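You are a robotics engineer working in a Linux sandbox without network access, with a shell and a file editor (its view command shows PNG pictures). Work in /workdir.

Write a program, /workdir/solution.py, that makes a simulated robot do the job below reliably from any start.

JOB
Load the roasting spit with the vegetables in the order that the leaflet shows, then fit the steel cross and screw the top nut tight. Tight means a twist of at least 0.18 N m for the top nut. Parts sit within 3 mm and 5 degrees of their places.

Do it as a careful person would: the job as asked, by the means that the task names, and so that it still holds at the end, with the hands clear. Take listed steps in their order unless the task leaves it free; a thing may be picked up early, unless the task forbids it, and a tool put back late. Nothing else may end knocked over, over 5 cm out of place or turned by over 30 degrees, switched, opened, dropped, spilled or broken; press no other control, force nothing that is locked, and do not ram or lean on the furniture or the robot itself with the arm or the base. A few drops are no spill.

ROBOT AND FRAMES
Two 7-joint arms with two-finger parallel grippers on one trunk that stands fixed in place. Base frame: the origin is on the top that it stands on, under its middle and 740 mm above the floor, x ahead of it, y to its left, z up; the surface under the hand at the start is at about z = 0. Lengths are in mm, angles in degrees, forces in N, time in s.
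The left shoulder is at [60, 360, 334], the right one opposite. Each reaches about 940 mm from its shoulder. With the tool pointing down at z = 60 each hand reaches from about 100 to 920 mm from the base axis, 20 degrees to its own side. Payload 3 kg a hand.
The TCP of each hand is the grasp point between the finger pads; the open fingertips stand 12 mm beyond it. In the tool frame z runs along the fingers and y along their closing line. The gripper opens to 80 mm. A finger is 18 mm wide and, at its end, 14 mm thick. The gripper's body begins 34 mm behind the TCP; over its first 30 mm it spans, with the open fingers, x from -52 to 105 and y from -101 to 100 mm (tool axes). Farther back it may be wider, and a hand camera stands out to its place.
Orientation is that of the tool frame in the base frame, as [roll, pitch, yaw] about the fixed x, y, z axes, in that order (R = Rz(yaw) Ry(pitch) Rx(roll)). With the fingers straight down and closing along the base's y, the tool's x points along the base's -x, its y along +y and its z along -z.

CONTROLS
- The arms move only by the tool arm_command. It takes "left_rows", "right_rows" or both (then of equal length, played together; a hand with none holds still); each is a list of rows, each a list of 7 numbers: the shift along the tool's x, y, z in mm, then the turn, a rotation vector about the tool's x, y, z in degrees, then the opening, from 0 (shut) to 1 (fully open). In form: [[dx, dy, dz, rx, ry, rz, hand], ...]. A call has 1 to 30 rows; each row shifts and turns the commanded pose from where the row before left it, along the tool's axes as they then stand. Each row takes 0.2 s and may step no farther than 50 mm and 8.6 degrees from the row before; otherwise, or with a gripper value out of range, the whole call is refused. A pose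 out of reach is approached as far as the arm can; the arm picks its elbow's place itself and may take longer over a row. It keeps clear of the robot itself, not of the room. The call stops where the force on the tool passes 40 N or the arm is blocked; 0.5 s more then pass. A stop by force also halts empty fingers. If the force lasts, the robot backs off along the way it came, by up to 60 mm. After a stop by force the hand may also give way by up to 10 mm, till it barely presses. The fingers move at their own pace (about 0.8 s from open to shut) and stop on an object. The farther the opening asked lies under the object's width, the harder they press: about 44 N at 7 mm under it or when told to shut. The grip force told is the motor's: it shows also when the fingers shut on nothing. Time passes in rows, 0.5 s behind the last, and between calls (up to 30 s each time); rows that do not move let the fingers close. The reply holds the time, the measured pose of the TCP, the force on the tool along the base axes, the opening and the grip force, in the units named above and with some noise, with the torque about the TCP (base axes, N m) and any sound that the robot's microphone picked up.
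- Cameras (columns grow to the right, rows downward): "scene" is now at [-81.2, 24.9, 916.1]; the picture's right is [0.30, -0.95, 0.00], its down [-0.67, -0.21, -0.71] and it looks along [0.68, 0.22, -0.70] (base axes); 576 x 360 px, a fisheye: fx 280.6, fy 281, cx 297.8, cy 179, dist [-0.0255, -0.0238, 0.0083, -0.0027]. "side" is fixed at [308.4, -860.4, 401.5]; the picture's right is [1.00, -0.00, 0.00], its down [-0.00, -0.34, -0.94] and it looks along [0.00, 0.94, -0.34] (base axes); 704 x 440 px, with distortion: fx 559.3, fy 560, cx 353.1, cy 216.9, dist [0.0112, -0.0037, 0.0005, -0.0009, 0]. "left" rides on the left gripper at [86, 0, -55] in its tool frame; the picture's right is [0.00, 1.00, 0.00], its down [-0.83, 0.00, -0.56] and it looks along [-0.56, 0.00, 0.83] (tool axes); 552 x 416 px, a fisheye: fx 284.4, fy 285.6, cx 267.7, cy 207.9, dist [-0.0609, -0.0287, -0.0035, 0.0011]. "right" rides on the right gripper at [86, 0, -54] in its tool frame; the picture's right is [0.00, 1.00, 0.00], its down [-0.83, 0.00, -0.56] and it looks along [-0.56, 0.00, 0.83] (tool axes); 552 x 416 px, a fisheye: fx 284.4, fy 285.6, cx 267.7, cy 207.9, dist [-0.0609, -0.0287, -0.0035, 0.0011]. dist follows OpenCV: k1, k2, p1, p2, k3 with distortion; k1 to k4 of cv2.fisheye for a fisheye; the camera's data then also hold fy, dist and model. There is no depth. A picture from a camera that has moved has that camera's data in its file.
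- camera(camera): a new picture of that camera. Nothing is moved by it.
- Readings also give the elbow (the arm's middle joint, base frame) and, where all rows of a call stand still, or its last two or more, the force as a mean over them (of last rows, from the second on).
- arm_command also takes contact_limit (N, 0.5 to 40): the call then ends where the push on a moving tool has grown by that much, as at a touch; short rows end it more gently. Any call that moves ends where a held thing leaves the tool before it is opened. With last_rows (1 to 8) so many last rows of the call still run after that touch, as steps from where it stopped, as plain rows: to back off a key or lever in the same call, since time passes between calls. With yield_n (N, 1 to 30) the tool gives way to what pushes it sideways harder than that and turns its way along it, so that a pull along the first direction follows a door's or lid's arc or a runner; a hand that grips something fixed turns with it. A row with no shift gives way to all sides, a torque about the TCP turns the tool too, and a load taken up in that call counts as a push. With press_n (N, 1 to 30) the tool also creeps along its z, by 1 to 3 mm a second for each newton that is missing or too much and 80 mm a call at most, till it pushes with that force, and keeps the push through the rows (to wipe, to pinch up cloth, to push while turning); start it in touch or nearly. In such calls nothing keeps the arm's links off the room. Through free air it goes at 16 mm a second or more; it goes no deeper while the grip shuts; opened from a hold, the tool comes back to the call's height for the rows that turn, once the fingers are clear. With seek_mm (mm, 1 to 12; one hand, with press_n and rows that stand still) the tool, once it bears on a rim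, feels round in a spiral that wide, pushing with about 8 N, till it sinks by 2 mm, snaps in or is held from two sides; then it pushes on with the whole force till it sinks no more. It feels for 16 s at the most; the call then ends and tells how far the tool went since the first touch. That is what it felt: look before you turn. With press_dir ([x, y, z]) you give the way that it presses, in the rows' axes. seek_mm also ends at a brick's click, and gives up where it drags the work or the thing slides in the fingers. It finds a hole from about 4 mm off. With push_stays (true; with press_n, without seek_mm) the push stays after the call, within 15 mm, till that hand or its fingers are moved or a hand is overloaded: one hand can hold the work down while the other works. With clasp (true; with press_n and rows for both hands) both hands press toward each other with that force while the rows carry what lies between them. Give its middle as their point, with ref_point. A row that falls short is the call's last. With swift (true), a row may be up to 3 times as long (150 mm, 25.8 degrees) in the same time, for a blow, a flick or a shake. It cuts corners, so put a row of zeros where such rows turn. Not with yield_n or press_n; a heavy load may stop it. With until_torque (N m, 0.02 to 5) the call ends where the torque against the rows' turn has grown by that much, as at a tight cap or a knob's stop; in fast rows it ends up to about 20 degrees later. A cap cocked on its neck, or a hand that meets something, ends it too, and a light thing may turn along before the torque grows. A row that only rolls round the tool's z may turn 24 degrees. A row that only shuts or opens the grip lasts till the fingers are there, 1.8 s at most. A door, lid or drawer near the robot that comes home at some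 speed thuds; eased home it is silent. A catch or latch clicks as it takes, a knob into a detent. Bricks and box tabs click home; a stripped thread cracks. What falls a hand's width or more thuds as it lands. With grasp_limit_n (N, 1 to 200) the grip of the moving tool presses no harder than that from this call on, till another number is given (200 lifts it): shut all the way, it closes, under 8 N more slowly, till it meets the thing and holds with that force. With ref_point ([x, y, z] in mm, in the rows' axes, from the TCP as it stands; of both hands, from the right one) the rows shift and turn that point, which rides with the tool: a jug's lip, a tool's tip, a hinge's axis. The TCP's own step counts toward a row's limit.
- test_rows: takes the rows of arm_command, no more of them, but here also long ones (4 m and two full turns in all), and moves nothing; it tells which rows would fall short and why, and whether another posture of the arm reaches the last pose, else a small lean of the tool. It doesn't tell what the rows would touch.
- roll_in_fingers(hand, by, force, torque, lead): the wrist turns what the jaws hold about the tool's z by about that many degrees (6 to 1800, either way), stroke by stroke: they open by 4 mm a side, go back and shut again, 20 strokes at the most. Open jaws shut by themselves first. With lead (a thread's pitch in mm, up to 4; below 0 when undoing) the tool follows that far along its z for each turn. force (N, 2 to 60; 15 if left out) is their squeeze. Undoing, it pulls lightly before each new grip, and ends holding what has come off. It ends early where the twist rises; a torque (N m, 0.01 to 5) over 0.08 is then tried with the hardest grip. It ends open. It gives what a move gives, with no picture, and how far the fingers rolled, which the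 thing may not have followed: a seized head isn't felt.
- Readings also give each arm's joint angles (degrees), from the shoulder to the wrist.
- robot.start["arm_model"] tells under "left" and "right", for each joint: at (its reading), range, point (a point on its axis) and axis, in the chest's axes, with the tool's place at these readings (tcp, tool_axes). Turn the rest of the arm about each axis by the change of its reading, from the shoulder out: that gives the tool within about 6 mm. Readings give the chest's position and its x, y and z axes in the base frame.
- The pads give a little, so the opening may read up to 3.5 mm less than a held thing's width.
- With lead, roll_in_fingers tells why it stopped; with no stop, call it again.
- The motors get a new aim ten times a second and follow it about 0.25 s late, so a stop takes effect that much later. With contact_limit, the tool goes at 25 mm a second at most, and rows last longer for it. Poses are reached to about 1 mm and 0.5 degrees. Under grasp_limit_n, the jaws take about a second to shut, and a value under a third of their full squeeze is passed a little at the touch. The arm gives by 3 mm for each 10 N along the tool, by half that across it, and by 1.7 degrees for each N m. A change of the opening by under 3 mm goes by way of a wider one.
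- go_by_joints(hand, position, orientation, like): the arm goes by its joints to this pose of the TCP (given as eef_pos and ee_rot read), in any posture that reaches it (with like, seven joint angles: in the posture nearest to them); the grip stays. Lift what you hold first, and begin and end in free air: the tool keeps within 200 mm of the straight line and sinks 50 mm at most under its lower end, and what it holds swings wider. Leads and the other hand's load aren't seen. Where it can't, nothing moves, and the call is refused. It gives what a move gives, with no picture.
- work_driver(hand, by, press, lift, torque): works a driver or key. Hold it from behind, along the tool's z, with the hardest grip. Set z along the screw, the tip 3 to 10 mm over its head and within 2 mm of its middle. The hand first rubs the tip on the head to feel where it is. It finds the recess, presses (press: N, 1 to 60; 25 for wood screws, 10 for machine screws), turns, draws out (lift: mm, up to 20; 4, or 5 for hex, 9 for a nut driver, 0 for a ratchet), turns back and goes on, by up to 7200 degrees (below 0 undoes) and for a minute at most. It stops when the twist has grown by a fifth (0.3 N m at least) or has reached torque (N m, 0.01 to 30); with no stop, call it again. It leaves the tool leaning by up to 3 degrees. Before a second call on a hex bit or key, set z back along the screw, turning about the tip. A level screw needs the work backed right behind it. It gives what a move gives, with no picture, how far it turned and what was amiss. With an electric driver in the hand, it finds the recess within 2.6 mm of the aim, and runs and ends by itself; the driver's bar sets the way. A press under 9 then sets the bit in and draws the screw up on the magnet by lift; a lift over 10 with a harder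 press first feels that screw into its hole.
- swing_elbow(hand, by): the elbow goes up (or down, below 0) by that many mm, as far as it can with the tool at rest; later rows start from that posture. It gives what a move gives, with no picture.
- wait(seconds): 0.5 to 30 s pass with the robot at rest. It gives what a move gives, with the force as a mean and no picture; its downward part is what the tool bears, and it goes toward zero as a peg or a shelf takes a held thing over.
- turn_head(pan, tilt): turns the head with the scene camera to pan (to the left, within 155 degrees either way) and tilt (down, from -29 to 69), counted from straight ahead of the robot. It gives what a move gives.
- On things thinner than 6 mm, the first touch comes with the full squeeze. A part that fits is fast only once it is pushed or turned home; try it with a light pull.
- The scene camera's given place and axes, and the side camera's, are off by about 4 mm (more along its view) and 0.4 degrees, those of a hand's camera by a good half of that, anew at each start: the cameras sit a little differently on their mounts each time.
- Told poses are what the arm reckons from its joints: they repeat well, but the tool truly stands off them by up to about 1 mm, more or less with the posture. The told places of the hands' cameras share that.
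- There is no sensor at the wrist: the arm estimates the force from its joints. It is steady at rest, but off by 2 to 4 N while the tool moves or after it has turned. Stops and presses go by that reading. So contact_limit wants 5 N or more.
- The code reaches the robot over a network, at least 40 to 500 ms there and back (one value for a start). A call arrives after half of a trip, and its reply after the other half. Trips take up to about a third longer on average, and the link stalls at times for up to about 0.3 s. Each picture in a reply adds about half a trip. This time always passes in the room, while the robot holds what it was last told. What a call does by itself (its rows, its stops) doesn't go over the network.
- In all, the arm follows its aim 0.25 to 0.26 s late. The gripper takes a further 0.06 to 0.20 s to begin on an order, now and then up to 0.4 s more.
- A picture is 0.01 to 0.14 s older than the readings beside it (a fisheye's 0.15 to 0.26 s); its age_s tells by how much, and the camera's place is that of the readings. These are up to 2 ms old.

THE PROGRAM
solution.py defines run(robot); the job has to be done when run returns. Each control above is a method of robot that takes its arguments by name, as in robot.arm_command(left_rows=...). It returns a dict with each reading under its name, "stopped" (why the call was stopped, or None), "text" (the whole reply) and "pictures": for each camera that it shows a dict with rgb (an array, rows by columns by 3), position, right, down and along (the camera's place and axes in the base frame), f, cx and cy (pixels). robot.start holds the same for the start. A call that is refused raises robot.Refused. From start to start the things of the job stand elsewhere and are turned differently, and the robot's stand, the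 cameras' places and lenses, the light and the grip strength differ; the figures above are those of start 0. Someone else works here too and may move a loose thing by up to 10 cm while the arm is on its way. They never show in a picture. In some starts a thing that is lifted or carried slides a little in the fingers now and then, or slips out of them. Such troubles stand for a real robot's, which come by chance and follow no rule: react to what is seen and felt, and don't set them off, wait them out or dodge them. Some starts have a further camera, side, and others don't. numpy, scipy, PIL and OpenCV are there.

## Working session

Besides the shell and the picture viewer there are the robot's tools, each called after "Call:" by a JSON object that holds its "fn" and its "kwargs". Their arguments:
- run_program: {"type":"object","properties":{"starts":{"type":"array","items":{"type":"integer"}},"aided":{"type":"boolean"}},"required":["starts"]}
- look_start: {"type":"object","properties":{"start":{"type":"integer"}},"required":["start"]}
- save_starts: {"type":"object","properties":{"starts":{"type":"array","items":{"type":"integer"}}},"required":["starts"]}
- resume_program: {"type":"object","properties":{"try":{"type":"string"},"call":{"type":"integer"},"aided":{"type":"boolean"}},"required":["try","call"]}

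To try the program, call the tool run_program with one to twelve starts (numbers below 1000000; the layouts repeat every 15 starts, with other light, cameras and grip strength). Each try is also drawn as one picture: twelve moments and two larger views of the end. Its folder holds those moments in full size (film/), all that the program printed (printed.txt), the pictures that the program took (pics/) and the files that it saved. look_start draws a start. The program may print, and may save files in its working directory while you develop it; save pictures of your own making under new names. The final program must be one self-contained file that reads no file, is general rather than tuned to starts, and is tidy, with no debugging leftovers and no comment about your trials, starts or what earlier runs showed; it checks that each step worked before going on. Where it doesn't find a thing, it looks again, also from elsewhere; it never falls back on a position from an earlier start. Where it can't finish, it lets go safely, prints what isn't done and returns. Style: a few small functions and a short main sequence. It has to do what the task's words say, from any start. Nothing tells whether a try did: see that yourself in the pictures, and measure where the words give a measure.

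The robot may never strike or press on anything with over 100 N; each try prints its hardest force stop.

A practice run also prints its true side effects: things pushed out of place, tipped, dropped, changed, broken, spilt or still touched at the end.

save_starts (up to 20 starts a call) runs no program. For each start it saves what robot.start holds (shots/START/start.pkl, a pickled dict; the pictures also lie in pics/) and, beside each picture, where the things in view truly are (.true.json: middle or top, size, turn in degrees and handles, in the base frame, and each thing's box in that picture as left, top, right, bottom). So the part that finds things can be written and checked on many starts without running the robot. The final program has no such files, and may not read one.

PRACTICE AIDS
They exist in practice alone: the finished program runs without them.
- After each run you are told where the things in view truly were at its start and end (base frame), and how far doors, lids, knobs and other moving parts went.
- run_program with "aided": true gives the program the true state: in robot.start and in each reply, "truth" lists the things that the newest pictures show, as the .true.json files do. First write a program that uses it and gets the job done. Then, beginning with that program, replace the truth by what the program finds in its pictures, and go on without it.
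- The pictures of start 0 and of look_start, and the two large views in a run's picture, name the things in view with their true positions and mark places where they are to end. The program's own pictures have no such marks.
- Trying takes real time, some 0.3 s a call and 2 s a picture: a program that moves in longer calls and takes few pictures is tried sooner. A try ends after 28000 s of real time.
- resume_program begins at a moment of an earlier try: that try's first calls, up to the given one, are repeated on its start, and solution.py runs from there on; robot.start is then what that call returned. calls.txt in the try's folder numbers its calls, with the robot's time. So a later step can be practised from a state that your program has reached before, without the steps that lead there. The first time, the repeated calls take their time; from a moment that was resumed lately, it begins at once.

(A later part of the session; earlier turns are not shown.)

```bash
cd /workdir && cat src/c_table.py
```

```text
# ---------------------------------------------------------------- what is on the table

STOCK = {BOARD: 1, RACK: 1, SLEEVE: 1, SKEWER: 4, POTATO: 4, CARROT: 4, ONION: 4, CROSS: 1, NUT: 1}
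NOWHERE = pose(-9999)
RACK_SLOTS = {SLEEVE: ([82], 34), SKEWER: ([-85, -45, -5, 35], 6)}     # places along the rack, height of the foot


@dataclass(eq=False)
class Thing:
    shape: Shape
    pose: np.ndarray
    lost: bool = False      # not seen at that pose any more
    taken: bool = False     # it has been in the fingers
    pictures: list = None   # the last close pictures of it

    def points(self):
        return placed(np.concatenate(self.shape.pieces)[1::4], self.pose)


def mouth(shape):
    """The height at which the foot of a part meets the spit."""
    return SOCKET_TOP if shape is SKEWER else SKEWER_TOP if shape in VEGETABLES else POST_TOP


class Table:
    """The pan, the parts fitted to it (in the pan's frame) and the loose things, as last seen."""

    def __init__(self):
        self.pan, self.walls, self.fitted = None, None, []
        self.loose = [Thing(shape, NOWHERE, lost=True) for shape, count in STOCK.items() for _ in range(count)]
        self.trunk = [rod(45, 0, 400)]
        self.tried = []     # hand poses already used for the present part

    def all(self, *shapes, lost=(False, True)):
        return [thing for thing in self.loose if thing.shape in shapes and thing.lost in lost]

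    def known(self, *shapes):
        return self.all(*shapes, lost=[False])

    def missing(self, shape):
        return self.all(shape, lost=[True])

    def spit(self):
        """The shape of the pan with what shows of its load from above."""
        tops = {tuple(socket): [ring] for socket, ring in zip(SOCKETS, PAN.pieces[1:])}
        for part in self.fitted:
            if part.shape in VEGETABLES:
                tops[tuple(part.pose[:2])] = [placed(piece, part.pose) for piece in part.shape.pieces[:2]]
        return replace(PAN, pieces=sum(tops.values(), PAN.pieces[:1] + [POST] * (not self.fitted)))

    def level(self, points):
        """The height of the surface under each point."""
        level = np.where(apart(points, self.pan) < PAN.width / 2, PAN_FLOOR, 0.0)
        for thing in self.all(BOARD, RACK):
            inside = abs(placed(points[:, :3], inverse(thing.pose))) < thing.shape.pieces[0].max(axis=0)
            level[inside[:, X] & inside[:, Y]] = thing.shape.height
        return level

    def standing(self, shape, centre, reach):
        """The poses round the centre in which a thing may stand, and the coordinates that one picture tells."""
        step = reach / (45 if shape in (BOARD, RACK) else 75)
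        poses = around(pose(*centre[:2]), (X, reach, step), (Y, reach, step), (YAW, shape.period / 2, 4))
        poses[:, Z] = self.level(poses) + shape.height / 2 if shape not in (BOARD, RACK) else shape.height / 2
        return poses, range(6) if shape is CROSS else (X, Y, YAW)

    def racked(self, shape, centre, reach):
        slots, foot = RACK_SLOTS[shape]
        feet = [joined(rack.pose, pose(x, 0, foot - RACK.height / 2)) for rack in self.all(RACK) for x in np.outer(slots, (1, -1)).flat]
        poses = np.reshape([around(p, (Y, 2, 1), (X, 2, 1), (TILT, 2, 1), (ROLL, 2, 1)) for p in feet if apart(p, centre) < 2 * reach], (-1, 6))
        return np.c_[placed([[0, 0, shape.height / 2]], poses)[:, 0], poses[:, 3:]] if len(poses) else poses, (TILT, ROLL)

    def lying(self, shape, centre, reach):
        across, along, turn = (2, 12, 2.5) if shape in RODS else (3, 3, 15)
        poses = alongside(pose(*centre[:2], 0, 0, 0, 90), (X, reach, across), (Y, reach, along), (YAW, 90, turn))
        poses = poses[apart(poses, centre) < reach]
        poses[:, Z] = self.level(poses) + shape.width / 2
        return poses, (X, Y, YAW)

    def find_pan(self, picture):
        """Find the pan and the leaflet behind it in a picture of the whole table."""
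        for self.pan in find([picture], replace(PAN, least=0.6), (around(pose(300, 100), (X, 210, 5), (Y, 500, 5), (YAW, 45, 5)), (X, Y, YAW))):
            self.walls = 736, self.pan[Y] + 555, self.pan[Y] - 700
            behind = around(pose(610, self.pan[Y] + 40, 127, 0, 55), (X, 60, 5), (Y, 150, 5), (YAW, 8, 2), (TILT, 8, 2))
            self.loose += [Thing(EASEL, p) for p in find([picture], LEAFLET, (behind, (X, Y, YAW, TILT)))]
        return self.pan is not None

    def update(self, picture, centre, reach, first=False):
        """Find anew the things round the centre, and those that are missing."""
        astray = [thing.shape for thing in self.loose if thing.lost and not first or thing.taken or tipped(thing.pose)]
        for thing in self.loose:
            thing.lost |= apart(thing.pose, centre) + thing.shape.radius < reach and picture.shows(thing.points())
        for shape in filter(self.missing, STOCK):
            missing, rests = self.missing(shape), [self.racked if shape in RODS else self.standing]
            if shape in astray and shape in RODS + VEGETABLES:
                rests += [self.standing] * (shape is SLEEVE) + [self.lying]
            guesses = [self.likely(picture, shape, *rest(shape, centre, reach)) for rest in rests]
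            found = find([self.unexplained(picture) if shape in astray and shape in RODS else picture], shape, *guesses, most=len(missing))
            for p, thing in zip(*linear_sum_assignment(np.reshape([apart(p, t.pose) ** 0.5 for p in found for t in missing], (-1, len(missing))))):
                missing[thing].pose, missing[thing].lost = found[p], False

    def pinpoint(self, thing, pictures):
        """Fix the pose of a thing with close pictures from two or more sides."""
        shape, p, free = thing.shape, thing.pose, (X, Y, Z, YAW, ROLL)
        if shape in RODS and tipped(p):
            guesses = [(alongside(pose(*p[:2], 27, p[YAW], 0, 90), (X, 24, 2), (Z, 24, 3), (YAW, 12, 2), (ROLL, 21, 3)), free)]
            for _ in range(3):
                guesses = [(alongside(line, (X, 3, 1), (Y, 16, 4), (Z, 6, 2), (YAW, 2, 1), (ROLL, 6, 1.5)), free)
                           for guess in guesses for line, _ in fits(pictures, shape, *guess)[:1]]
        elif shape is SKEWER:
            guesses = [(self.racked(shape, p, 10)[0], (X, Y, TILT, ROLL))]
        elif shape is SLEEVE:
            guesses = [(around(pose(*p[:4]), (X, 9, 1), (Y, 9, 1), (TILT, 2, 1), (ROLL, 2, 1)), (X, Y, TILT, ROLL))]
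        elif shape in VEGETABLES:
            guesses = [(around(pose(*p[:4]), (X, 6, 1), (Y, 6, 1), (Z, 10, 2)), (X, Y, Z))]
            for ball, _ in fits(pictures, shape, around(pose(*p[:4], 0, 90), (X, 8, 2), (Y, 8, 2), (Z, 9, 3), (YAW, 90, 30)), free):
                guesses.append((around(pose(*ball[:4], 0, 55), (X, 2, 1.5), (Y, 2, 1.5), (Z, 2, 2), (YAW, 180, 6), (ROLL, 35, 5)), free))
        elif shape is CROSS:
            guesses = [(around(p, (X, 6, 1), (Y, 6, 1), (Z, 10, 2)), range(6))]
        else:
            guesses = [(around(p, (X, 6, 1), (Y, 6, 1)), (X, Y))]
        found = find(pictures, shape, *guesses)
        thing.pose, thing.lost = (found[0], False) if found else (p, True)

    def unexplained(self, picture, but=None):
        """The picture without the edges of what is known, which could pass for those of a fallen rod."""
        clouds = [placed(piece, self.pan) for piece in PAN.pieces + [POST, round_body((94, PAN_FLOOR)), round_body((98, 0))]]
        clouds += [placed(part.points(), self.pan) for part in self.fitted]
        for thing in self.known(*STOCK):
            pieces = np.split(thing.shape.pieces[0], 2) if thing.shape in (BOARD, RACK) else thing.shape.pieces
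            clouds += [placed(piece, thing.pose) for piece in pieces if thing is not but]
        return picture.without(clouds, self.trunk + [thing.points() for thing in self.all(EASEL)])

    def likely(self, picture, shape, poses, free):
        """Leave out the poses that are taken, hidden, off the work place or without the shape's colour, and rods seen end-on."""
        taken = [thing.pose for thing in self.known(shape, SLEEVE, CROSS)] + [joined(self.pan, pose(*at)) for at in SOCKETS + [(0, 0)]]
        for sight in (joined(self.pan, part.pose)[:3] - picture.position for part in self.fitted if part.shape is shape):
            taken.append(picture.position + sight * (PAN_FLOOR + shape.height / 2 - picture.position[Z]) / sight[Z])
        end_on = (apart(poses, picture.position) < 45) & (poses[:, ROLL] < 45) & (shape in RODS)
        poses = poses[(picture.coloured(shape, poses[:, :3]) > 0.3) & self.encloses(poses) & (poses[:, X] > 100) & ~end_on]
        return poses[np.min([apart(poses, p) for p in taken], axis=0) > 25], free

    def obstacles(self, but=None):
        """Clouds of points to keep clear of."""
        spit = PAN.pieces + [POST] + [part.points() for part in self.fitted]
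        pegs = [placed(rod(4, 17, 49, at=(x, 0))[::10], rack.pose) for rack in self.all(RACK) for x in (-82, 82)]
        return [placed(points, self.pan) for points in spit] + [t.points() for t in self.loose if t is not but and t.pose[Z] < 150] + pegs + self.trunk

    def encloses(self, points):
        """Whether each point is in the work place: it has walls behind and on the left, and other things on the right."""
        back, left, right = self.walls
        return (points[:, X] < back) & (points[:, Y] < left) & ((points[:, Y] > right) | (points[:, Z] > 300))

    def tries(self, p):
        return sum(np.linalg.norm(p - q) < 40 for q in self.tried)

    def has_room(self, hand, *poses):
        points = np.concatenate(self.obstacles())
        return all(hand.within_walls(p) and hand.room(p, points, opening).min() > 15 for p in poses for opening in (0, 80))

    def hand_poses(self, hand, thing, held, slack=0):
        """The poses at which a hand has room to hold a thing in this way, the best first."""
        clouds, opening, options = self.obstacles(but=thing), thing.shape.width + PLAY, []
        points, starts = np.concatenate(clouds), np.cumsum([0] + [len(cloud) for cloud in clouds[:-1]])
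        for p, skew in approaches(thing, held):
            p = hand.unwound(p)
            if abs(p[ROLL]) < 17 + slack and abs(p[TILT] + 11) < (62 if p[Z] > 100 else 40) + slack and hand.reaches(p) and hand.within_walls(hover(p)):
                levels = self.level(placed([(x, y, 0) for x in (-11, 11) for y in (-28, 28)], p))
                lift = max(levels.max() + abs(axes(p)[2]) @ [9, opening / 2 + 14, 12] - 1 - p[Z], 0)      # the fingertips may just touch down
                p = raised(p, lift)
                room = np.minimum(*(hand.room(q, points, opening) for q in (p, hover(p))))
                room[points[:, Z] < levels.max() + 1] = np.inf
                crowding = np.exp(-np.minimum.reduceat(room, starts) / 8).sum() + self.tries(p)
                if room.min() > 3 - slack / 2 and lift + abs(p[ROLL]) / 3 < 10 + slack / 2:
                    options.append((crowding + abs(hand.twist(p) + 20 * hand.mirror) / 400 + abs(p[ROLL]) / 15 + skew + np.ptp(levels) / 8, p))
        return [p for _, p in sorted(options, key=lambda option: option[0])]

    def adjusted(self, hand, thing, held, grasp):
        """A planned grasp, brought up to date with what was last seen."""
        grasps = [p for p in self.hand_poses(hand, thing, held, slack=5) if np.linalg.norm(p - grasp) < 30]
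        if thing.lost or not grasps:
            raise Setback('things are not where they were seen before')
        return min(grasps, key=lambda p: np.linalg.norm(p - grasp))

    def seatings(self, hand, part, held):
        """The poses at which a hand can let go of a part on the spit, with the spike short of its palm."""
        seat = joined(self.pan, part.pose)
        short = max(mouth(part.shape) - 29 - joined(seat, inverse(held))[Z], 5 if part.shape is NUT else 0.5)
        if part.shape is NUT and abs(held[TILT]) > 6:
            return []
        return self.hand_poses(hand, Thing(part.shape, raised(seat, short)), held)

    def free_spots(self, hand, thing):
        """Poses like that of the thing on level spots that have room for it, the nearest to the pan first."""
        spots = around(pose(*self.pan[:2], 0, *thing.pose[3:]), (X, 200, 28), (Y, 450, 28))
        spots = spots[(spots[:, X] > 180) & (apart(spots, hand.shoulder) > 240) & (apart(spots, hand.shoulder) < 720)]
        points, body = np.concatenate(self.obstacles()), thing.points() - thing.pose[:3]
        others = KDTree(points[(points[:, Z] > BOARD.height) | (self.level(points) != BOARD.height), :2])
        for spot in spots[np.argsort(apart(spots, self.pan))]:
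            levels = self.level(body + spot[:3])
            untried = all(apart(spot, p) > 40 for p in self.tried)
            if untried and np.ptp(levels) == 0 and levels[0] <= BOARD.height and others.query(body[:, :2] + spot[:2])[0].min() > 15:
                yield raised(spot, levels[0] + max(-body[:, Z].min(), axes(spot)[2, 2] * thing.shape.height / 2))
```

```bash
cd /workdir && cat src/d_job.py; cat dev/log.py
```

```text
# ---------------------------------------------------------------- looking round

class Scout:
    """Finds the pan and the loose things with the cameras. One hand works at a time; the other is parked."""

    SPOTS = (20, 300), (20, -240), (0, 0), (-130, 130), (-130, -130), (150, 150), (150, -150), (0, 440), (0, -440)

    def __init__(self, robot):
        self.robot, self.table = robot, Table()
        self.hands = Hand(robot, 'left', self.table), Hand(robot, 'right', self.table)
        self.hand = self.hands[0]
        self.turns = itertools.cycle((0, 45, -45, 90, 20, -70))

    def use(self, hand):
        if hand is not self.hand:
            self.hand.park()
        if hand.pan is not None and apart(hand.pan, self.table.pan) < 4:
            self.table.pan = hand.pan
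        self.hand = hand
        return hand

    def effort(self, hand, p):
        return abs(apart(p, hand.shoulder) - 450) + 100 * (hand is not self.hand)

    def get_bearings(self):
        for hand in self.hands:
            hand.park()
        self.spot_pan()
        for hand, spot in zip(self.hands, self.SPOTS):
            self.use(hand)
            self.measure_pan(calibrate=True)
            self.survey([hand], self.table.pan + pose(*spot), 0, first=True)

    def look_from(self, views):
        """A picture from the first of the views that the arm reaches, or None."""
        hand = self.hand
        for view in views:
            if hand.reaches(view) and self.table.has_room(hand, view) and hand.can_go(*hand.route(view)):
                hand.travel(view)
                return hand.look()
        return None

    def spot_pan(self):
        """Find the pan and the leaflet behind it roughly, with the head's camera."""
        for pan, tilt in (10, 66), (40, 58), (-20, 58):
            self.robot.turn_head(pan=pan, tilt=tilt)
            self.robot.wait(seconds=0.5)
            if self.table.find_pan(Picture(self.robot.camera(camera='scene')['pictures']['scene'])):
                return
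        raise Stuck('the pan is not to be seen')

    def measure_pan(self, calibrate=False):
        """Fit the pan to pictures from several sides and, to calibrate, the mount of the hand's camera too."""
        hand, table, spit = self.hand, self.table, self.table.spit()
        for _ in range(3):
            pictures = [self.look_from(hand.view(table.pan, hand.bearing(table.pan) + yaw, t, aside, above) for t in (tilt, -35, 20))
                        for yaw, tilt, aside, above in ((0, -15, 0, 150), (-65, 0, 50, 0), (60, 0, -50, 0), (140 * hand.mirror, 0, 0, 0))]
            pictures = [picture for picture in pictures if picture]
            for pan in pictures and find(pictures[:1], spit, (around(table.pan, (X, 120, 4), (Y, 120, 4), (YAW, 45, 4)), (X, Y, YAW))):
                fit = calibrated(pictures, spit, pan, hand.measured()) if calibrate else np.r_[pan, pose()]
                fit, quality = refine(pictures, spit, fit, (X, Y, YAW), (4, 2.5, 1.5, 1.5))
                note('pan', fit, quality, len(pictures))
                if quality > (0.65 if calibrate else PAN.least):
                    table.pan = hand.pan = fit[:6]
                    hand.camera_error = hand.camera_error + fit[6:]
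                    return
        raise Setback('the pan cannot be measured')

    def pan_has_moved(self, picture, leeway):
        """Measure the pan anew if it does not show where it was."""
        seen, quality = refine([picture], self.table.spit(), self.table.pan, (X, Y))
        note('pan check', seen - self.table.pan, quality)
        moved = quality < PAN.least / leeway ** 0.5 or apart(seen, self.table.pan) > 1.3 * leeway
        if moved:
            self.measure_pan()
        return moved

    def survey(self, hands, centre, turn, first=False):
        """Look down on a part of the table with the first of the hands that can."""
        for hand in map(self.use, hands):
            picture = self.look_from(hand.view(centre, yaw, tilt, 0 if first else 80 * hand.mirror, 110)
                                     for yaw in (turn, hand.bearing(centre)) for tilt in (-20, 0, -35, 20))
            if picture:
                self.table.update(picture, centre, 260, first)
                return

    def search(self, shape, everywhere):
        """Look for the missing things of a kind where they were last and, if asked, all round the pan."""
        spots = [thing.pose for thing in self.table.missing(shape) if thing.pose[Z] > 0]
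        for centre in spots + [self.table.pan + pose(*spot) for spot in self.SPOTS if everywhere]:
            if self.table.missing(shape):
                self.survey(sorted(self.hands, key=lambda hand: self.effort(hand, centre)), centre, next(self.turns))

    def look_aside(self, thing, grasp):
        """Find an upright thing and its neighbours anew, from beside the planned grasp."""
        hand = self.hand
        views = [hand.view(thing.pose, grasp[YAW] - turn, grasp[TILT], aside) for turn, aside in ((20, 80), (-20, -80), (50, 0), (-50, 0), (0, 0))]
        thing.pictures = [self.look_from(views + [hand.lifted(hover(grasp))]) or hand.look()]
        self.table.update(thing.pictures[0], thing.pose, 130)

    def look_all_round(self, thing):
        """Make out how a thing lies that has tipped over."""
        hand = self.use(min(self.hands, key=lambda hand: self.effort(hand, thing.pose)))
        slants = (0, 15, 0), (60, 0, -140), (-60, 0, 140), (90, -25, -140), (-90, -25, 140), (180, -50, 0)
        pictures = (self.look_from(hand.view(thing.pose, hand.bearing(thing.pose) + side - turn, tilt, aside, above)
                                   for above in (-80, 0) for turn, tilt, aside in slants) for side in (-90, 0, 90, 180, 45, -45, 70, -70, 20, -20))
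        thing.pictures = [self.table.unexplained(picture, but=thing) for picture in itertools.islice(filter(None, pictures), 4)]
        thing.lost = True
        if len(thing.pictures) > 1:
            self.table.pinpoint(thing, thing.pictures)
        note('inspected', thing.pose, thing.lost, len(thing.pictures))

    def is_seated(self, part):
        """Whether a part shows at its place; a thin skewer has to show from two sides."""
        seat, needed = joined(self.table.pan, part.pose), 2 if part.shape is SKEWER else 1
        hands = map(self.use, sorted(self.hands, key=lambda hand: hand is not self.hand))
        pictures = (self.look_from(hand.view(seat, yaw, tilt) for tilt in (0, -20, -35)) for hand in hands for yaw in hand.pose[YAW] + [0, 60, -60, 30])
        for picture in itertools.islice(filter(None, pictures), 2 + needed):
            seen, quality = refine([picture], part.shape, seat, (X, Y, YAW), (6, 4, 2.5, 1.5))
            note('seated', part.shape.name, seen - seat, quality, picture.filled(part.shape, seen))
            needed -= quality > 0.32 and picture.filled(part.shape, seen)
            if not needed:
                break
        return not needed


# ---------------------------------------------------------------- the job

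def leaflet():
    """The parts in the leaflet's order, each at its place in the pan's frame."""
    def part(shape, at, foot):
        return Thing(shape, pose(*at, foot + shape.height / 2))

    parts = [part(SLEEVE, (0, 0), PAN_FLOOR)] + [part(SKEWER, socket, PAN_FLOOR) for socket in SOCKETS]
    for layer in range(3):
        for socket, stack in zip(SOCKETS, [(ONION, CARROT, POTATO), (POTATO, CARROT, ONION)] * 2):
            parts.append(part(stack[layer], socket, SOCKET_TOP + sum(shape.height for shape in stack[:layer])))
    sleeve_top = PAN_FLOOR + SLEEVE.height
    return parts + [part(CROSS, (0, 0), sleeve_top), part(NUT, (0, 0), sleeve_top + CROSS.height)]


class Cook(Scout):
    """Fits the parts one by one. A part that cannot be fitted the way it was taken is first set down elsewhere."""

    def fit(self, part):
        table, thing, misses = self.table, None, 0
        table.tried = []
        for _ in range(30):
            try:
                self.hand.back_off()
                if self.hand.load:
                    thing, misses = self.hand.load, misses + 1
                    self.deliver(part, misses - 1)
                elif thing and apart(thing.pose, joined(table.pan, part.pose)) < 30 and self.is_seated(part):
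                    table.loose.remove(thing)
                    table.fitted.append(part)
                    return
                else:
                    thing, misses = None, 0
                    self.pick(*self.choose(part))
            except Setback as setback:
                print(f'{part.shape.name}: {setback}')
        raise Stuck(f'the {part.shape.name} could not be fitted')

    def ways(self, part):
        """The pairs of hand and hold with which a part can be fitted, and the other pairs."""
        ways = [], []
        for hand, held in itertools.product(self.hands, holds(part.shape)):
            ways[not self.table.seatings(hand, part, held)].append((hand, held))
        return ways

    def grasps(self, ways, things):
        """Grasps of the things in these ways, the easiest first."""
        def effort(option):
            (hand, held), thing = option
            return 20 * abs(held[TILT:]).sum() + self.effort(hand, thing.pose)

        for (hand, held), thing in sorted(itertools.product(ways, things), key=effort):
            yield from ((hand, thing, held, grasp) for grasp in self.table.hand_poses(hand, thing, held)[:3])

    def candidates(self, shape):
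        """Groups of things of a kind: the upright ones, then each tipped one, then what a wider search brings."""
        for everywhere in False, True, True, True:
            self.search(shape, everywhere)
            yield [thing for thing in self.table.known(shape) if not tipped(thing.pose)]
            for thing in self.table.known(shape):
                if tipped(thing.pose):
                    self.look_all_round(thing)
                    yield [] if thing.lost else [thing]
                thing.lost = True

    def choose(self, part):
        for things in filter(None, self.candidates(part.shape)):
            for ways in self.ways(part):
                for hand, thing, held, grasp in self.grasps(ways, things):
                    if self.table.tries(grasp) < 3 and self.use(hand).can_go(*hand.route(hover(grasp)), grasp, hand.lifted(grasp)):
                        return thing, held, grasp
        raise Stuck(f'no {part.shape.name} is to be found within reach')

    def pick(self, thing, held, grasp):
        """Close in on a thing with pictures from aside and one from just above it, and take it."""
        hand, table = self.hand, self.table
        note('PICK', thing.shape.name, hand.side, thing.pose, grasp, held)
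        table.tried.append(grasp)
        hand.opening = thing.shape.width + PLAY
        if not tipped(thing.pose):
            self.look_aside(thing, grasp)
            grasp = table.adjusted(hand, thing, held, grasp)
        hand.travel(hover(grasp))
        table.pinpoint(thing, [hand.look()] + thing.pictures)
        note('pinpoint', thing.pose, thing.lost)
        hand.take(thing, table.adjusted(hand, thing, held, grasp))

    def deliver(self, part, misses):
        """Fit the held part, or set it down where it can be taken in a better way."""
        hand = self.hand
        seat = hand.first_in_reach(self.table.seatings(hand, part, hand.held))
        rest = hand.first_in_reach(self.rests(part)) if seat is None or misses > 3 else None
        if seat is not None and rest is None:
            self.insert(part, seat, misses)
        else:
            note('SET DOWN', rest)
            self.table.tried.append(hand.grasp if rest is None else rest)
            hand.set_down(self.table.tried[-1])

    def rests(self, part):
        """Poses at which the hand can set its load down so that it can be taken again and fitted, or at least stood up."""
        hand, shape, (ways, others) = self.hand, part.shape, self.ways(part)
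        righting = [way for way in others if can_stand(shape, way[1])]
        options = [(hand.pose[YAW] + turn, lean(hand.held), ways) for turn in (0, 120, 240) if can_stand(shape, hand.held)]
        options += [(yaw, 90, ways + righting) for yaw in (0, 90, 45, 135) if shape in RODS + VEGETABLES]
        for yaw, tilt, next_ways in options:
            next_ways = [way for way in next_ways if abs(tilt) - abs(way[1][TILT]) < 55]
            for spot in itertools.islice(self.table.free_spots(hand, Thing(shape, pose(0, 0, 0, yaw, tilt))), 90):
                if any(self.grasps(next_ways, [Thing(shape, spot)])):
                    yield from self.table.hand_poses(hand, Thing(shape, spot), hand.held)[:1]

    def insert(self, part, goal, misses):
        hand = self.hand
        note('INSERT', part.shape.name, hand.side, goal, hand.held)
        foot = joined(joined(goal, hand.held), pose(0, 0, -part.shape.height / 2))
        hand.travel(raised(goal, mouth(part.shape) + 23 - foot[Z]))
        picture = hand.look()
        if part.shape not in RODS and hand.load_has_slid(picture) or self.pan_has_moved(picture, 1 + misses / 2):
            return
        self.table.tried.append(goal)
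        hand.lower(goal, seek=min(4 + 2 * misses, 10))
        if part.shape is NUT:
            hand.tighten()
        hand.let_go()

    def clear_hands(self):
        hand = self.hand
        with contextlib.suppress(Setback, Stuck, self.robot.Refused):
            if hand.load:
                hand.set_down(hand.grasp)
        with contextlib.suppress(Setback, Stuck, self.robot.Refused):
            if hand.load:
                hand.let_go()
            hand.park()


def run(robot):
    cook, parts = Cook(robot), leaflet()
    try:
        cook.get_bearings()
        for part in parts:
            cook.fit(part)
        print('Done: the spit is loaded and its nut is tight.')
    except (Setback, Stuck, robot.Refused) as trouble:
        print(f'Stopped: {trouble}. Not fitted:', ', '.join(part.shape.name for part in parts[len(cook.table.fitted):]))
    cook.clear_hands()


# ---- development log
import pickle as _pk, time as _tm
np.set_printoptions(precision=1, suppress=True, linewidth=200)
_out=[]
_print=print
def note(*a):
    if not a: return
    if not _out: _out.append(open('log.txt','w'))
    _print(*a,file=_out[0],flush=True)
def print(*a):
    note('PRINT',*a)
    if a[0][0].isupper(): _print(*a)
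class _Robot:
    def __init__(s,r): s.r=r; s.start=r.start; s.Refused=r.Refused; s.n=0; s.log=[]; s.t=_tm.time(); s.truth={}
    def __getattr__(s,name):
        def call(**kw):
            r=getattr(s.r,name)(**kw); s.n+=1
            s.log.append((s.n,name,kw,{k:v for k,v in r.items() if k!='pictures'}))
            h=kw.get('hand') or ('left' if 'left_rows' in kw else 'right')
            ex=[l for l in r['text'].split('\n') if not any(w in l.split(':')[0] for w in('clock','eef_pos','ee_rot','_force','mean force','_moment','_width','joint angles','_elbow','chest','head pan','allow a turn'))]
            o={k:v for k,v in kw.items() if 'rows' not in k}
            if h+'_eef_pos' in r: note('   #%d %.0fs/%.0f %s %s'%(s.n,r['clock'],_tm.time()-s.t,name[:4],h[0]),o or '',r[h+'_eef_pos'],r[h+'_ee_rot'],'F',r[h+'_force'],'Mz',r[h+'_moment'][2],'w',r[h+'_gripper_width'],r[h+'_grasp_force'],'q',[round(q) for q in r[h+'_joint angles']],*ex)
            else: note('   #%d %s'%(s.n,name),o or h,*(ex if name!='camera' else []))
            return r
        return call
_look=Hand.look
def _logged_look(self):
    p=_look(self); self.robot.log.append((self.robot.n,'look',self.side,dict(position=p.position,axes=p.axes,hand=self.measured(),error=self.camera_error,width=self.reading('gripper_width')))); return p
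Hand.look=_logged_look
_run=run
def run(robot):
    r=_Robot(robot)
    try: _run(r)
    finally: _pk.dump(r.log,open('log.pkl','wb'))
```

```bash
cd /workdir; ls runs | tail -15; cat dev/ov.sh; cat dev/why.sh; grep -n "#48[0-9] \|#49[0-9] \|#50[0-5] " runs/024_start60/log.txt | head -3; awk '/#470 /,/#520 /' runs/024_start60/log.txt | cut -c1-260 | grep -v "^R " | head -90
```

```text
023_start7
023_start8
023_start9
024_start60
024_start61
024_start62
024_start63
024_start64
024_start65
024_start66
024_start67
024_start68
024_start69
024_start70
024_start71
#!/bin/sh
for d in /workdir/runs/$1_*; do echo -n "${d##*start}: inj $(grep -c INJECT $d/log.txt) picks $(grep -c ^PICK $d/log.txt) PAN $(grep -c '^pan \[' $d/log.txt) seek $(grep -c seek_mm $d/log.txt) slid $(grep -c '^held.*True' $d/log.txt) leant $(grep -c leant $d/log.txt) nut $(grep 'rose to' $d/log.txt | sed -E 's/^[^}]*\} \[[^,]*,[^,]*, ([0-9.]+).*/\1/') | "; grep PRINT $d/log.txt | cut -c7-42 | sort | uniq -c | grep -v Done | tr -s ' ' | tr '\n' ';'; echo; done
#!/bin/sh
# why.sh RUN pattern occurrence lines
grep -v "test_rows\|go_b" /workdir/runs/$1/log.txt | grep -v "${5:-zzzz}" | grep -m$3 -B$4 "$2" | tail -$(($4+1)) | sed -E 's/ [0-9]+s\/[0-9]+//; s/ Mz [^ ]+//; s/ q \[[^]]*\]//; s/\{.camera.*//; s/; the commanded.*//; s/, /,/g' | tr -s ' ' | cut -c1-190
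706:   #480 camera {'camera': 'right'}
707:   #481 test_rows right every row is in reach
708:   #482 853s/1299 arm_ r  [340.9, 7.7, 329.6] [180.0, -0.2, 17.1] F [-3.7, -1.3, 0.6] Mz -0.12 w 4.8 26.9 q [63, -15, -10, 135, -3, 59, -142]
   #470 838s/1273 arm_ r  [286.8, -2.3, 480.4] [-179.9, -14.9, -122.5] F [-0.7, -1.7, -0.2] Mz -0.15 w 4.4 26.5 q [34, -16, 20, 110, 4, 99, -4]
   #471 839s/1275 go_b r {'hand': 'right', 'position': [286.8, -2.3, 480.4], 'orientation': [-179.9, -14.9, -122.5], 'like': [54.400000000000006, np.float64(-14.527870837124318), 0, 110.2, 4.1, 99.2, -4.4]} [286.7, -2.6, 480.1] [-179.9, -15.0, -122.5] F [-1.2,
   #472 camera {'camera': 'right'}
   #473 test_rows right every row is in reach
   #474 842s/1281 arm_ r  [227.0, 46.6, 329.7] [179.9, 0.1, 172.6] F [-0.5, 1.4, -0.5] Mz 0.02 w 4.8 27.0 q [48, -20, 18, 139, 7, 60, 70]
   #475 844s/1283 go_b r {'hand': 'right', 'position': [227.0, 46.6, 329.7], 'orientation': [179.9, 0.1, 172.6], 'like': [66.5, np.float64(-18.513796814017127), 0, 138.8, 6.9, 59.8, 69.5]} [226.7, 46.8, 329.4] [179.9, 0.1, 172.6] F [0.7, -1.2, -0.5] Mz -0.03 w
   #476 camera {'camera': 'right'}
   #477 test_rows right every row is in reach
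   #478 848s/1290 arm_ r  [354.9, -43.3, 330.0] [-179.8, 0.1, -62.8] F [-5.2, -0.1, 0.1] Mz -0.1 w 4.8 27.2 q [71, -21, -22, 140, -9, 60, -63]
   #479 850s/1292 go_b r {'hand': 'right', 'position': [354.9, -43.3, 330.0], 'orientation': [-179.8, 0.1, -62.8], 'like': [48.400000000000006, np.float64(-19.799487973455737), 0, 139.9, -9.1, 60.1, -62.8]} [355.0, -43.4, 330.0] [-179.8, 0.1, -62.9] F [-1.4, 0
   #480 camera {'camera': 'right'}
   #481 test_rows right every row is in reach
   #482 853s/1299 arm_ r  [340.9, 7.7, 329.6] [180.0, -0.2, 17.1] F [-3.7, -1.3, 0.6] Mz -0.12 w 4.8 26.9 q [63, -15, -10, 135, -3, 59, -142]
   #483 camera {'camera': 'right'}
      fit pan 1 [281.4 -10.5   0.   -0.5   0.    0. ] 0.75 True
pan [281.7 -11.2   0.   -0.7   0.    0.    0.    0.    0.    0.    0.    0. ] 0.7808702609809578 4
   #484 test_rows right every row is in reach
INSERT skewer right [330.7 -57.7 146.5 -30.7 -64.1   0. ] [ 48.8   0.  -34.6   0.   64.1   0. ]
   #485 861s/1311 arm_ r  [332.0, -54.5, 329.9] [179.6, -60.4, 164.0] F [-0.3, -0.8, -0.1] Mz 0.06 w 4.8 27.1 q [32, 1, -3, 124, 39, 103, 36]
   #486 862s/1313 arm_ r  [331.1, -57.8, 330.1] [179.8, -64.1, 149.4] F [0.5, -0.5, -3.6] Mz 0.08 w 4.8 27.2 q [30, -4, -5, 132, 48, 97, 41]
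   #487 864s/1315 arm_ r  [331.0, -57.5, 195.1] [179.8, -64.0, 149.5] F [-1.5, -0.8, -1.2] Mz -0.02 w 4.8 26.6 q [34, 11, -8, 135, 50, 86, 27]
   #488 camera {'camera': 'right'}
pan check [ 1.5 -0.   0.   0.   0.   0. ] 0.7441412571745399
   #489 869s/1323 arm_ r {'contact_limit': 9} [330.9, -57.1, 147.9] [179.7, -64.3, 149.6] F [2.0, -1.5, 5.7] Mz -0.01 w 4.8 27.0 q [34, 18, -7, 134, 52, 83, 23]
   #490 870s/1325 arm_ r  [331.0, -57.1, 147.9] [179.9, -64.1, 149.4] F [2.0, -1.2, 0.3] Mz 0.07 w 22.8 0.0 q [34, 18, -7, 134, 52, 82, 23]
   #491 872s/1327 arm_ r  [376.7, -85.0, 172.3] [179.8, -64.1, 149.5] F [0.7, 1.0, -1.1] Mz 0.15 w 22.8 0.0 q [30, 18, -10, 128, 47, 89, 24]
   #492 873s/1328 arm_ r  [376.4, -85.0, 293.2] [179.9, -64.1, 149.4] F [0.8, 0.0, -1.4] Mz -0.05 w 22.8 0.0 q [29, 5, -10, 127, 45, 98, 35]
   #493 test_rows right every row is in reach
   #494 876s/1331 arm_ r  [302.9, -40.7, 224.7] [179.9, 0.0, 149.2] F [3.4, 2.9, 2.2] Mz -0.02 w 22.8 0.1 q [36, -16, 17, 153, 7, 42, 78]
   #495 877s/1332 go_b r {'hand': 'right', 'position': [302.9, -40.7, 224.7], 'orientation': [179.9, 0.0, 149.2], 'like': [53.400000000000006, np.float64(-15.658077111845877), 0, 153.4, 7.1, 42.4, 78.3]} [303.0, -40.7, 224.8] [179.9, 0.0, 149.2] F [2.2, 1.9, 1
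   #496 camera {'camera': 'right'}
seated skewer [-0.  -0.3  0.   0.   0.   0. ] 0.7922845137074332 True
   #497 test_rows right every row is in reach
   #498 880s/1337 arm_ r  [302.9, -62.5, 224.2] [179.7, 0.1, -150.7] F [2.2, 1.3, 0.5] Mz -0.24 w 22.8 0.1 q [55, -19, -5, 156, -2, 42, 23]
   #499 camera {'camera': 'right'}
seated skewer [-2.7  1.3  0.   0.1  0.   0. ] 0.35478390669752313 True
   #500 test_rows right every row is in reach
PICK onion right [329.  166.   25.   -0.1   0.    0. ] [329.  166.   30.  119.9   0.    0. ] [ 0.  0. -5.  0.  0.  0.]
   #501 test_rows right every row is in reach
   #502 886s/1346 arm_ r  [253.5, 131.0, 224.7] [-179.9, 0.0, -80.1] F [-1.6, 0.6, 2.1] Mz -0.32 w 57.8 0.2 q [67, 5, 2, 130, 0, 46, -31]
   #503 camera {'camera': 'right'}
      fit carrot 1 [258.7 193.5  22.   -0.    0.    0. ] 0.84 True
      fit carrot 1 [276.7 246.7  22.   -0.    0.    0. ] 0.34 True
      fit onion 1 [346.1 241.2  25.   -0.3   0.    0. ] 0.85 True
      fit onion 1 [328.  167.3  25.   -0.2   0.    0. ] 0.79 True
   #504 888s/1350 arm_ r  [328.4, 167.5, 224.6] [179.9, -0.1, -60.6] F [-2.2, -0.3, 1.0] Mz -0.27 w 57.8 0.1 q [62, 15, 2, 116, 0, 50, -56]
   #505 890s/1352 arm_ r  [328.2, 166.9, 90.2] [-179.9, -0.1, -60.1] F [-1.7, 1.1, 0.3] Mz -0.24 w 57.8 0.1 q [63, 28, 0, 118, 0, 33, -57]
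   #506 camera {'camera': 'right'}
      fit onion 2 [328.6 167.3  26.2 -92.    0.   92.9] 0.55 True
      fit onion 2 [328.2 167.2  26.   -0.2   0.    0. ] 0.72 True
      fit onion 2 [ 328.2  167.8   26.2 -213.     0.    45.2] 0.54 True
pinpoint [328.2 167.2  26.   -0.2   0.    0. ] False
   #507 892s/1357 arm_ r  [328.4, 167.7, 70.5] [-179.9, 0.0, -60.2] F [0.1, -0.1, 1.3] Mz -0.28 w 57.8 0.0 q [64, 31, -1, 118, 1, 31, -58]
   #508 896s/1361 arm_ r {'contact_limit': 9} [328.5, 167.7, 30.3] [-179.9, 0.0, -60.1] F [-1.1, 0.0, 0.9] Mz -0.02 w 57.8 0.1 q [64, 36, -1, 116, 1, 28, -57]
   #509 898s/1364 arm_ r  [328.4, 167.6, 30.2] [-179.9, 0.0, -60.2] F [-0.7, -0.2, 1.3] Mz -0.01 w 39.4 27.2 q [64, 36, -1, 116, 1, 27, -57]
load [-0.2  0.  -4.2  0.   0.   0. ]
   #510 899s/1368 arm_ r  [328.5, 167.5, 225.0] [180.0, -0.1, -60.1] F [-1.0, -0.5, -0.8] Mz -0.02 w 39.4 26.5 q [62, 14, 1, 116, 0, 49, -56]
   #511 test_rows right every row is in reach
INSERT onion right [323.4  29.5 133.   44.3  -0.    0. ] [-0.2  0.  -4.2  0.   0.   0. ]
   #512 903s/1373 arm_ r  [323.3, 29.4, 224.5] [179.9, 0.2, -135.4] F [0.0, -0.6, -1.8] Mz 0.04 w 39.4 26.5 q [59, -4, -3, 141, 0, 43, 12]
   #513 904s/1374 arm_ r  [322.9, 29.7, 205.7] [-180.0, 0.1, -135.9] F [0.8, -0.2, -0.2] Mz 0.03 w 39.4 26.7 q [59, -2, -3, 142, 0, 40, 12]
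   #514 camera {'camera': 'right'}
held onion [-0.2  0.  -4.2  0.   0.   0. ] [-2.  0.  1.  0.  0.  0.] 0.7107254070002733 False
pan check [0.3 0.5 0.  0.  0.  0. ] 0.7475482638830906
   #515 910s/1387 arm_ r {'contact_limit': 9} [323.6, 29.3, 133.3] [-180.0, 0.2, -135.9] F [0.3, 1.2, -0.8] Mz 0.09 w 39.4 27.8 q [64, 8, -8, 144, 2, 29, 10]
   #516 912s/1389 arm_ r  [323.6, 29.3, 133.3] [-180.0, 0.2, -135.9] F [0.3, 1.2, -0.3] Mz 0.13 w 57.5 0.1 q [64, 8, -8, 144, 2, 29, 10]
   #517 913s/1391 arm_ r  [323.3, 29.2, 193.1] [-180.0, 0.2, -135.9] F [-0.2, 1.6, -1.0] Mz 0.05 w 57.5 0.1 q [64, -1, -8, 142, 0, 38, 12]
   #518 914s/1392 arm_ r  [323.7, 29.9, 225.1] [179.9, 0.2, -135.9] F [-0.1, 0.8, -1.1] Mz 0.1 w 57.5 0.1 q [63, -4, -7, 141, -1, 43, 12]
   #519 test_rows right every row is in reach
   #520 915s/1393 arm_ r  [307.7, 14.3, 225.3] [-180.0, 0.2, -135.9] F [0.1, 3.3, -1.7] Mz 0.05 w 57.5 0.0 q [63, -8, -7, 145, -1, 42, 13]
```

```bash
cd /workdir/dev; python pics2.py 024_start60 488 496 499; cat pics2.py
```

```text
from vis import *
ims=[]
for a in sys.argv[1:]:
    if '_' in a: r=Run(a); continue
    n=min(k for k in r.ns if k>=int(a)); im=cv2.resize(nice(r.data(n)['rgb']),(552,416)); cv2.putText(im,str(n),(5,20),0,.7,(0,255,0),2); ims.append(im)
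tile(ims,min(3,len(ims)))
```

View /workdir/v/a.png

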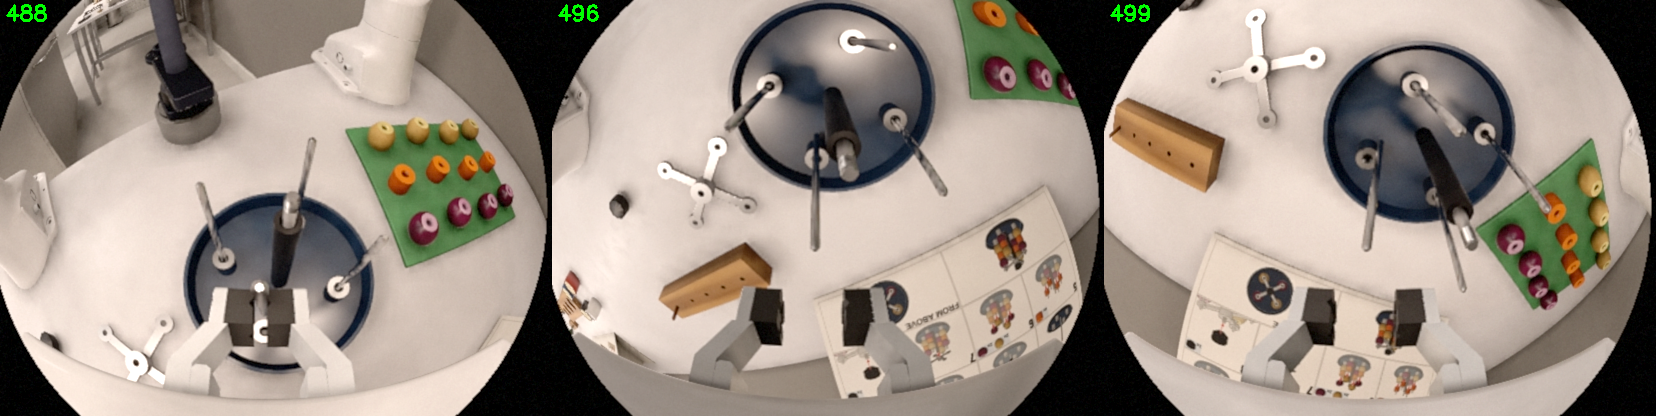

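```bash
cd /workdir; grep -n "^PICK\|^PRINT\|^INSERT\|^SET\|^pan \|^load\|^inspected\|^pinpoint\|seek_mm\|contact_limit" runs/024_start60/log.txt | awk -F: '$1<730' | sed -E 's/ [0-9]+s\/[0-9]+//; s/ Mz [^ ]+//; s/ q \[[^]]*\]//; s/; the commanded.*//; s/, /,/g' | tr -s ' ' | cut -c1-200 | tail -62
```

```text
257:INSERT skewer right [323.3 29.6 147. 74.3 0.2 0. ] [ -0.3 0. -59.5 0. -0.2 0. ]
264:pan check [-0.1 0. 0. 0. 0. 0. ] 0.8375751634923927
265: #135 arm_ r {'contact_limit': 9} [323.2,30.1,146.5] [180.0,0.1,-105.4] F [0.1,-1.2,4.0] w 5.4 26.4
278:PICK skewer right [ 419.4 -302.7 80.9 -88.1 3.4 1.7] [ 417.5 -299.1 140.8 31.9 -0.2 -3.8] [ 0. 0. -60. 0. 0. 0.]
297:pinpoint [ 424.6 -308.9 80.9 -88. -1.5 -2. ] False
299: #154 arm_ r {'contact_limit': 9} [426.3,-310.3,139.5] [177.8,-0.8,-148.1] F [0.2,0.2,2.1] w 23.5 0.0
301:load [ 0. 0. -58.7 0. -0.2 0. ]
305:INSERT skewer right [241.3 30.3 146.2 119.3 0.2 0. ] [ 0. 0. -58.7 0. -0.2 0. ]
311:pan check [0.1 0.2 0. 0. 0. 0. ] 0.8573900742568054
312: #164 arm_ r {'contact_limit': 9} [241.3,30.8,145.8] [-179.9,0.3,-60.7] F [1.0,-1.7,-1.4] w 5.4 27.2
351:inspected [422.7 -25.8 5. -10. 0. 88.5] False 4
358:PICK skewer left [422.7 -25.8 5. -10. 0. 88.5] [ 432.7 30.6 13.8 -100. 27.5 -0. ] [ 49.4 0. -29.1 0. 64. 0. ]
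369:pinpoint [420.8 -25.5 3. -11. 0. 91.5] False
371: #210 arm_ l {'contact_limit': 9} [432.1,30.3,14.0] [180.0,24.5,79.0] F [0.1,0.4,2.8] w 23.8 0.1
373:load [ 47.3 0. -33.6 0. 64.1 0. ]
377:INSERT skewer left [239.9 -60.6 144.7 -76.3 -64.1 0. ] [ 47.3 0. -33.6 0. 64.1 0. ]
381:pan check [-0.5 -2.2 0. 0. 0. 0. ] 0.646827062241261
399:pan [279.7 -11.4 0. -1.3 0. 0. 0. 0. 0. 0. 0. 0. ] 0.7450953350839207 4
401:INSERT skewer left [240. -60.7 144.7 -76.3 -64.1 0. ] [ 47.3 0. -33.6 0. 64.1 0. ]
405:pan check [-0.7 -1.9 0. 0. 0. 0. ] 0.6734613602374152
422:pan [279.6 -11.2 0. -1.3 0. 0. 0. 0. 0. 0. 0. 0. ] 0.7452858321346815 4
424:INSERT skewer left [239.9 -60.5 144.7 -76.3 -64.1 0. ] [ 47.3 0. -33.6 0. 64.1 0. ]
428:pan check [-0.7 -2. 0. 0. 0. 0. ] 0.6855942184547027
429: #257 arm_ l {'contact_limit': 9} [239.9,-60.6,173.1] [179.9,-64.2,103.8] F [0.1,-0.3,0.7] w 4.8 26.7 stopped in row 10 (left hand): the force on the tool changed by as much as was asked
430: #258 arm_ l {'contact_limit': 9} [240.1,-61.0,173.1] [-179.9,-64.3,103.7] F [0.2,0.7,1.0] w 4.8 26.8 stopped in row 3 (left hand): the force on the tool changed by as much as was asked
431: #259 arm_ l {'press_n': 8,'press_dir': [-0.9010770213220916,0.0007568775014602513,0.43365842408715444],'seek_mm': 8} [244.0,-57.1,171.7] [-179.3,-64.5,103.1] F [-1.3,-2.5,6.9] w 4.8 27.2 the left
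432:PRINT skewer: it does not go home
436:INSERT skewer left [245.8 -56.2 144.7 -31.3 -64.1 0. ] [ 47.3 0. -33.6 0. 64.1 0. ]
440:pan check [ 0.1 -2.4 0. 0. 0. 0. ] 0.5516737418680863
441: #266 arm_ l {'contact_limit': 9} [247.0,-56.8,172.3] [-179.6,-63.8,148.4] F [-1.9,-1.1,0.2] w 4.8 27.0 stopped in row 10 (left hand): the force on the tool changed by as much as was asked
442: #267 arm_ l {'contact_limit': 9} [246.7,-56.3,172.3] [-179.6,-63.8,148.4] F [1.3,0.3,0.0] w 4.8 26.8 stopped in row 3 (left hand): the force on the tool changed by as much as was asked
443: #268 arm_ l {'press_n': 8,'press_dir': [-0.8972583696743284,0.003082267281412754,0.4414950936055486],'seek_mm': 10} [252.4,-57.7,170.4] [-179.5,-64.1,148.2] F [1.0,-0.7,5.3] w 4.8 26.3 the left t
444:PRINT skewer: it does not go home
449:SET DOWN [419.6 46. 13.7 -90. 25.9 0. ]
453: #276 arm_ l {'contact_limit': 9} [420.4,47.1,14.3] [179.9,25.5,90.0] F [-1.0,0.7,-1.3] w 4.8 27.6
478:inspected [ 419.8 -11. 4.3 -102.7 89.9 12.7] True 4
505:inspected [ 524.9 -359.8 3. 62.5 0. 90. ] True 4
547:inspected [423.8 -11. 3. 0. 0. 91.5] False 4
555:PICK skewer left [423.8 -11. 3. 0. 0. 91.5] [423.8 46.1 13.7 -90. 24.5 -0. ] [ 49.4 0. -29.1 0. 64. 0. ]
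565:pinpoint [424.8 -7. 3. 1. 0. 91.5] False
567: #368 arm_ l {'contact_limit': 9} [423.4,51.2,14.0] [-179.9,24.4,90.9] F [0.1,2.1,3.9] w 23.8 0.5
569:load [ 47.8 0. -33.6 0. 64.1 0. ]
573:INSERT skewer left [239.9 -60.4 145.2 -76.3 -64.1 0. ] [ 47.8 0. -33.6 0. 64.1 0. ]
577:pan check [-0.6 -2.2 0. 0. 0. 0. ] 0.6136365978362198
595:pan [279.5 -11.3 0. -1.3 0. 0. 0. 0. 0. 0. 0. 0. ] 0.7422050183103791 4
597:INSERT skewer left [239.8 -60.5 145.2 -76.3 -64.1 0. ] [ 47.8 0. -33.6 0. 64.1 0. ]
601:pan check [-0.7 -1.9 0. 0. 0. 0. ] 0.6639533182002356
618:pan [279.4 -11.5 0. -1.3 0. 0. 0. 0. 0. 0. 0. 0. ] 0.7588424658074897 4
620:INSERT skewer left [239.7 -60.7 145.2 -76.3 -64.1 0. ] [ 47.8 0. -33.6 0. 64.1 0. ]
624:pan check [-0.3 -1.8 0. 0. 0. 0. ] 0.6503921475299234
625: #415 arm_ l {'contact_limit': 9} [239.9,-61.1,150.1] [-179.5,-64.0,103.5] F [-0.3,0.3,0.0] w 4.8 27.0 stopped in row 18 (left hand): the force on the tool changed by as much as was asked
671:inspected [ 490.1 -262.5 27. -86.5 0. 73.5] False 4
673:PICK skewer right [ 490.1 -262.5 27. -86.5 0. 73.5] [ 436.6 -267. 52.3 -3.1 8.7 14.5] [ 49.4 0. -29.1 0. 64. 0. ]
682:pinpoint [ 490.1 -262.5 27. -87.5 0. 73.5] False
684: #461 arm_ r {'contact_limit': 9} [436.4,-265.4,53.5] [165.5,8.6,176.1] F [-1.6,0.2,0.3] w 23.5 0.1 stopped in row 15 (right hand): the force on the tool changed by as much as was asked
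686:load [ 48.8 0. -34.6 0. 64.1 0. ]
689:INSERT skewer right [330.8 -57.5 146.5 -30.7 -64.1 0. ] [ 48.8 0. -34.6 0. 64.1 0. ]
693:pan check [ 1.6 -0.3 0. 0. 0. 0. ] 0.6950028674354279
711:pan [281.7 -11.2 0. -0.7 0. 0. 0. 0. 0. 0. 0. 0. ] 0.7808702609809578 4
713:INSERT skewer right [330.7 -57.7 146.5 -30.7 -64.1 0. ] [ 48.8 0. -34.6 0. 64.1 0. ]
718:pan check [ 1.5 -0. 0. 0. 0. 0. ] 0.7441412571745399
719: #489 arm_ r {'contact_limit': 9} [330.9,-57.1,147.9] [179.7,-64.3,149.6] F [2.0,-1.5,5.7] w 4.8 27.0
```

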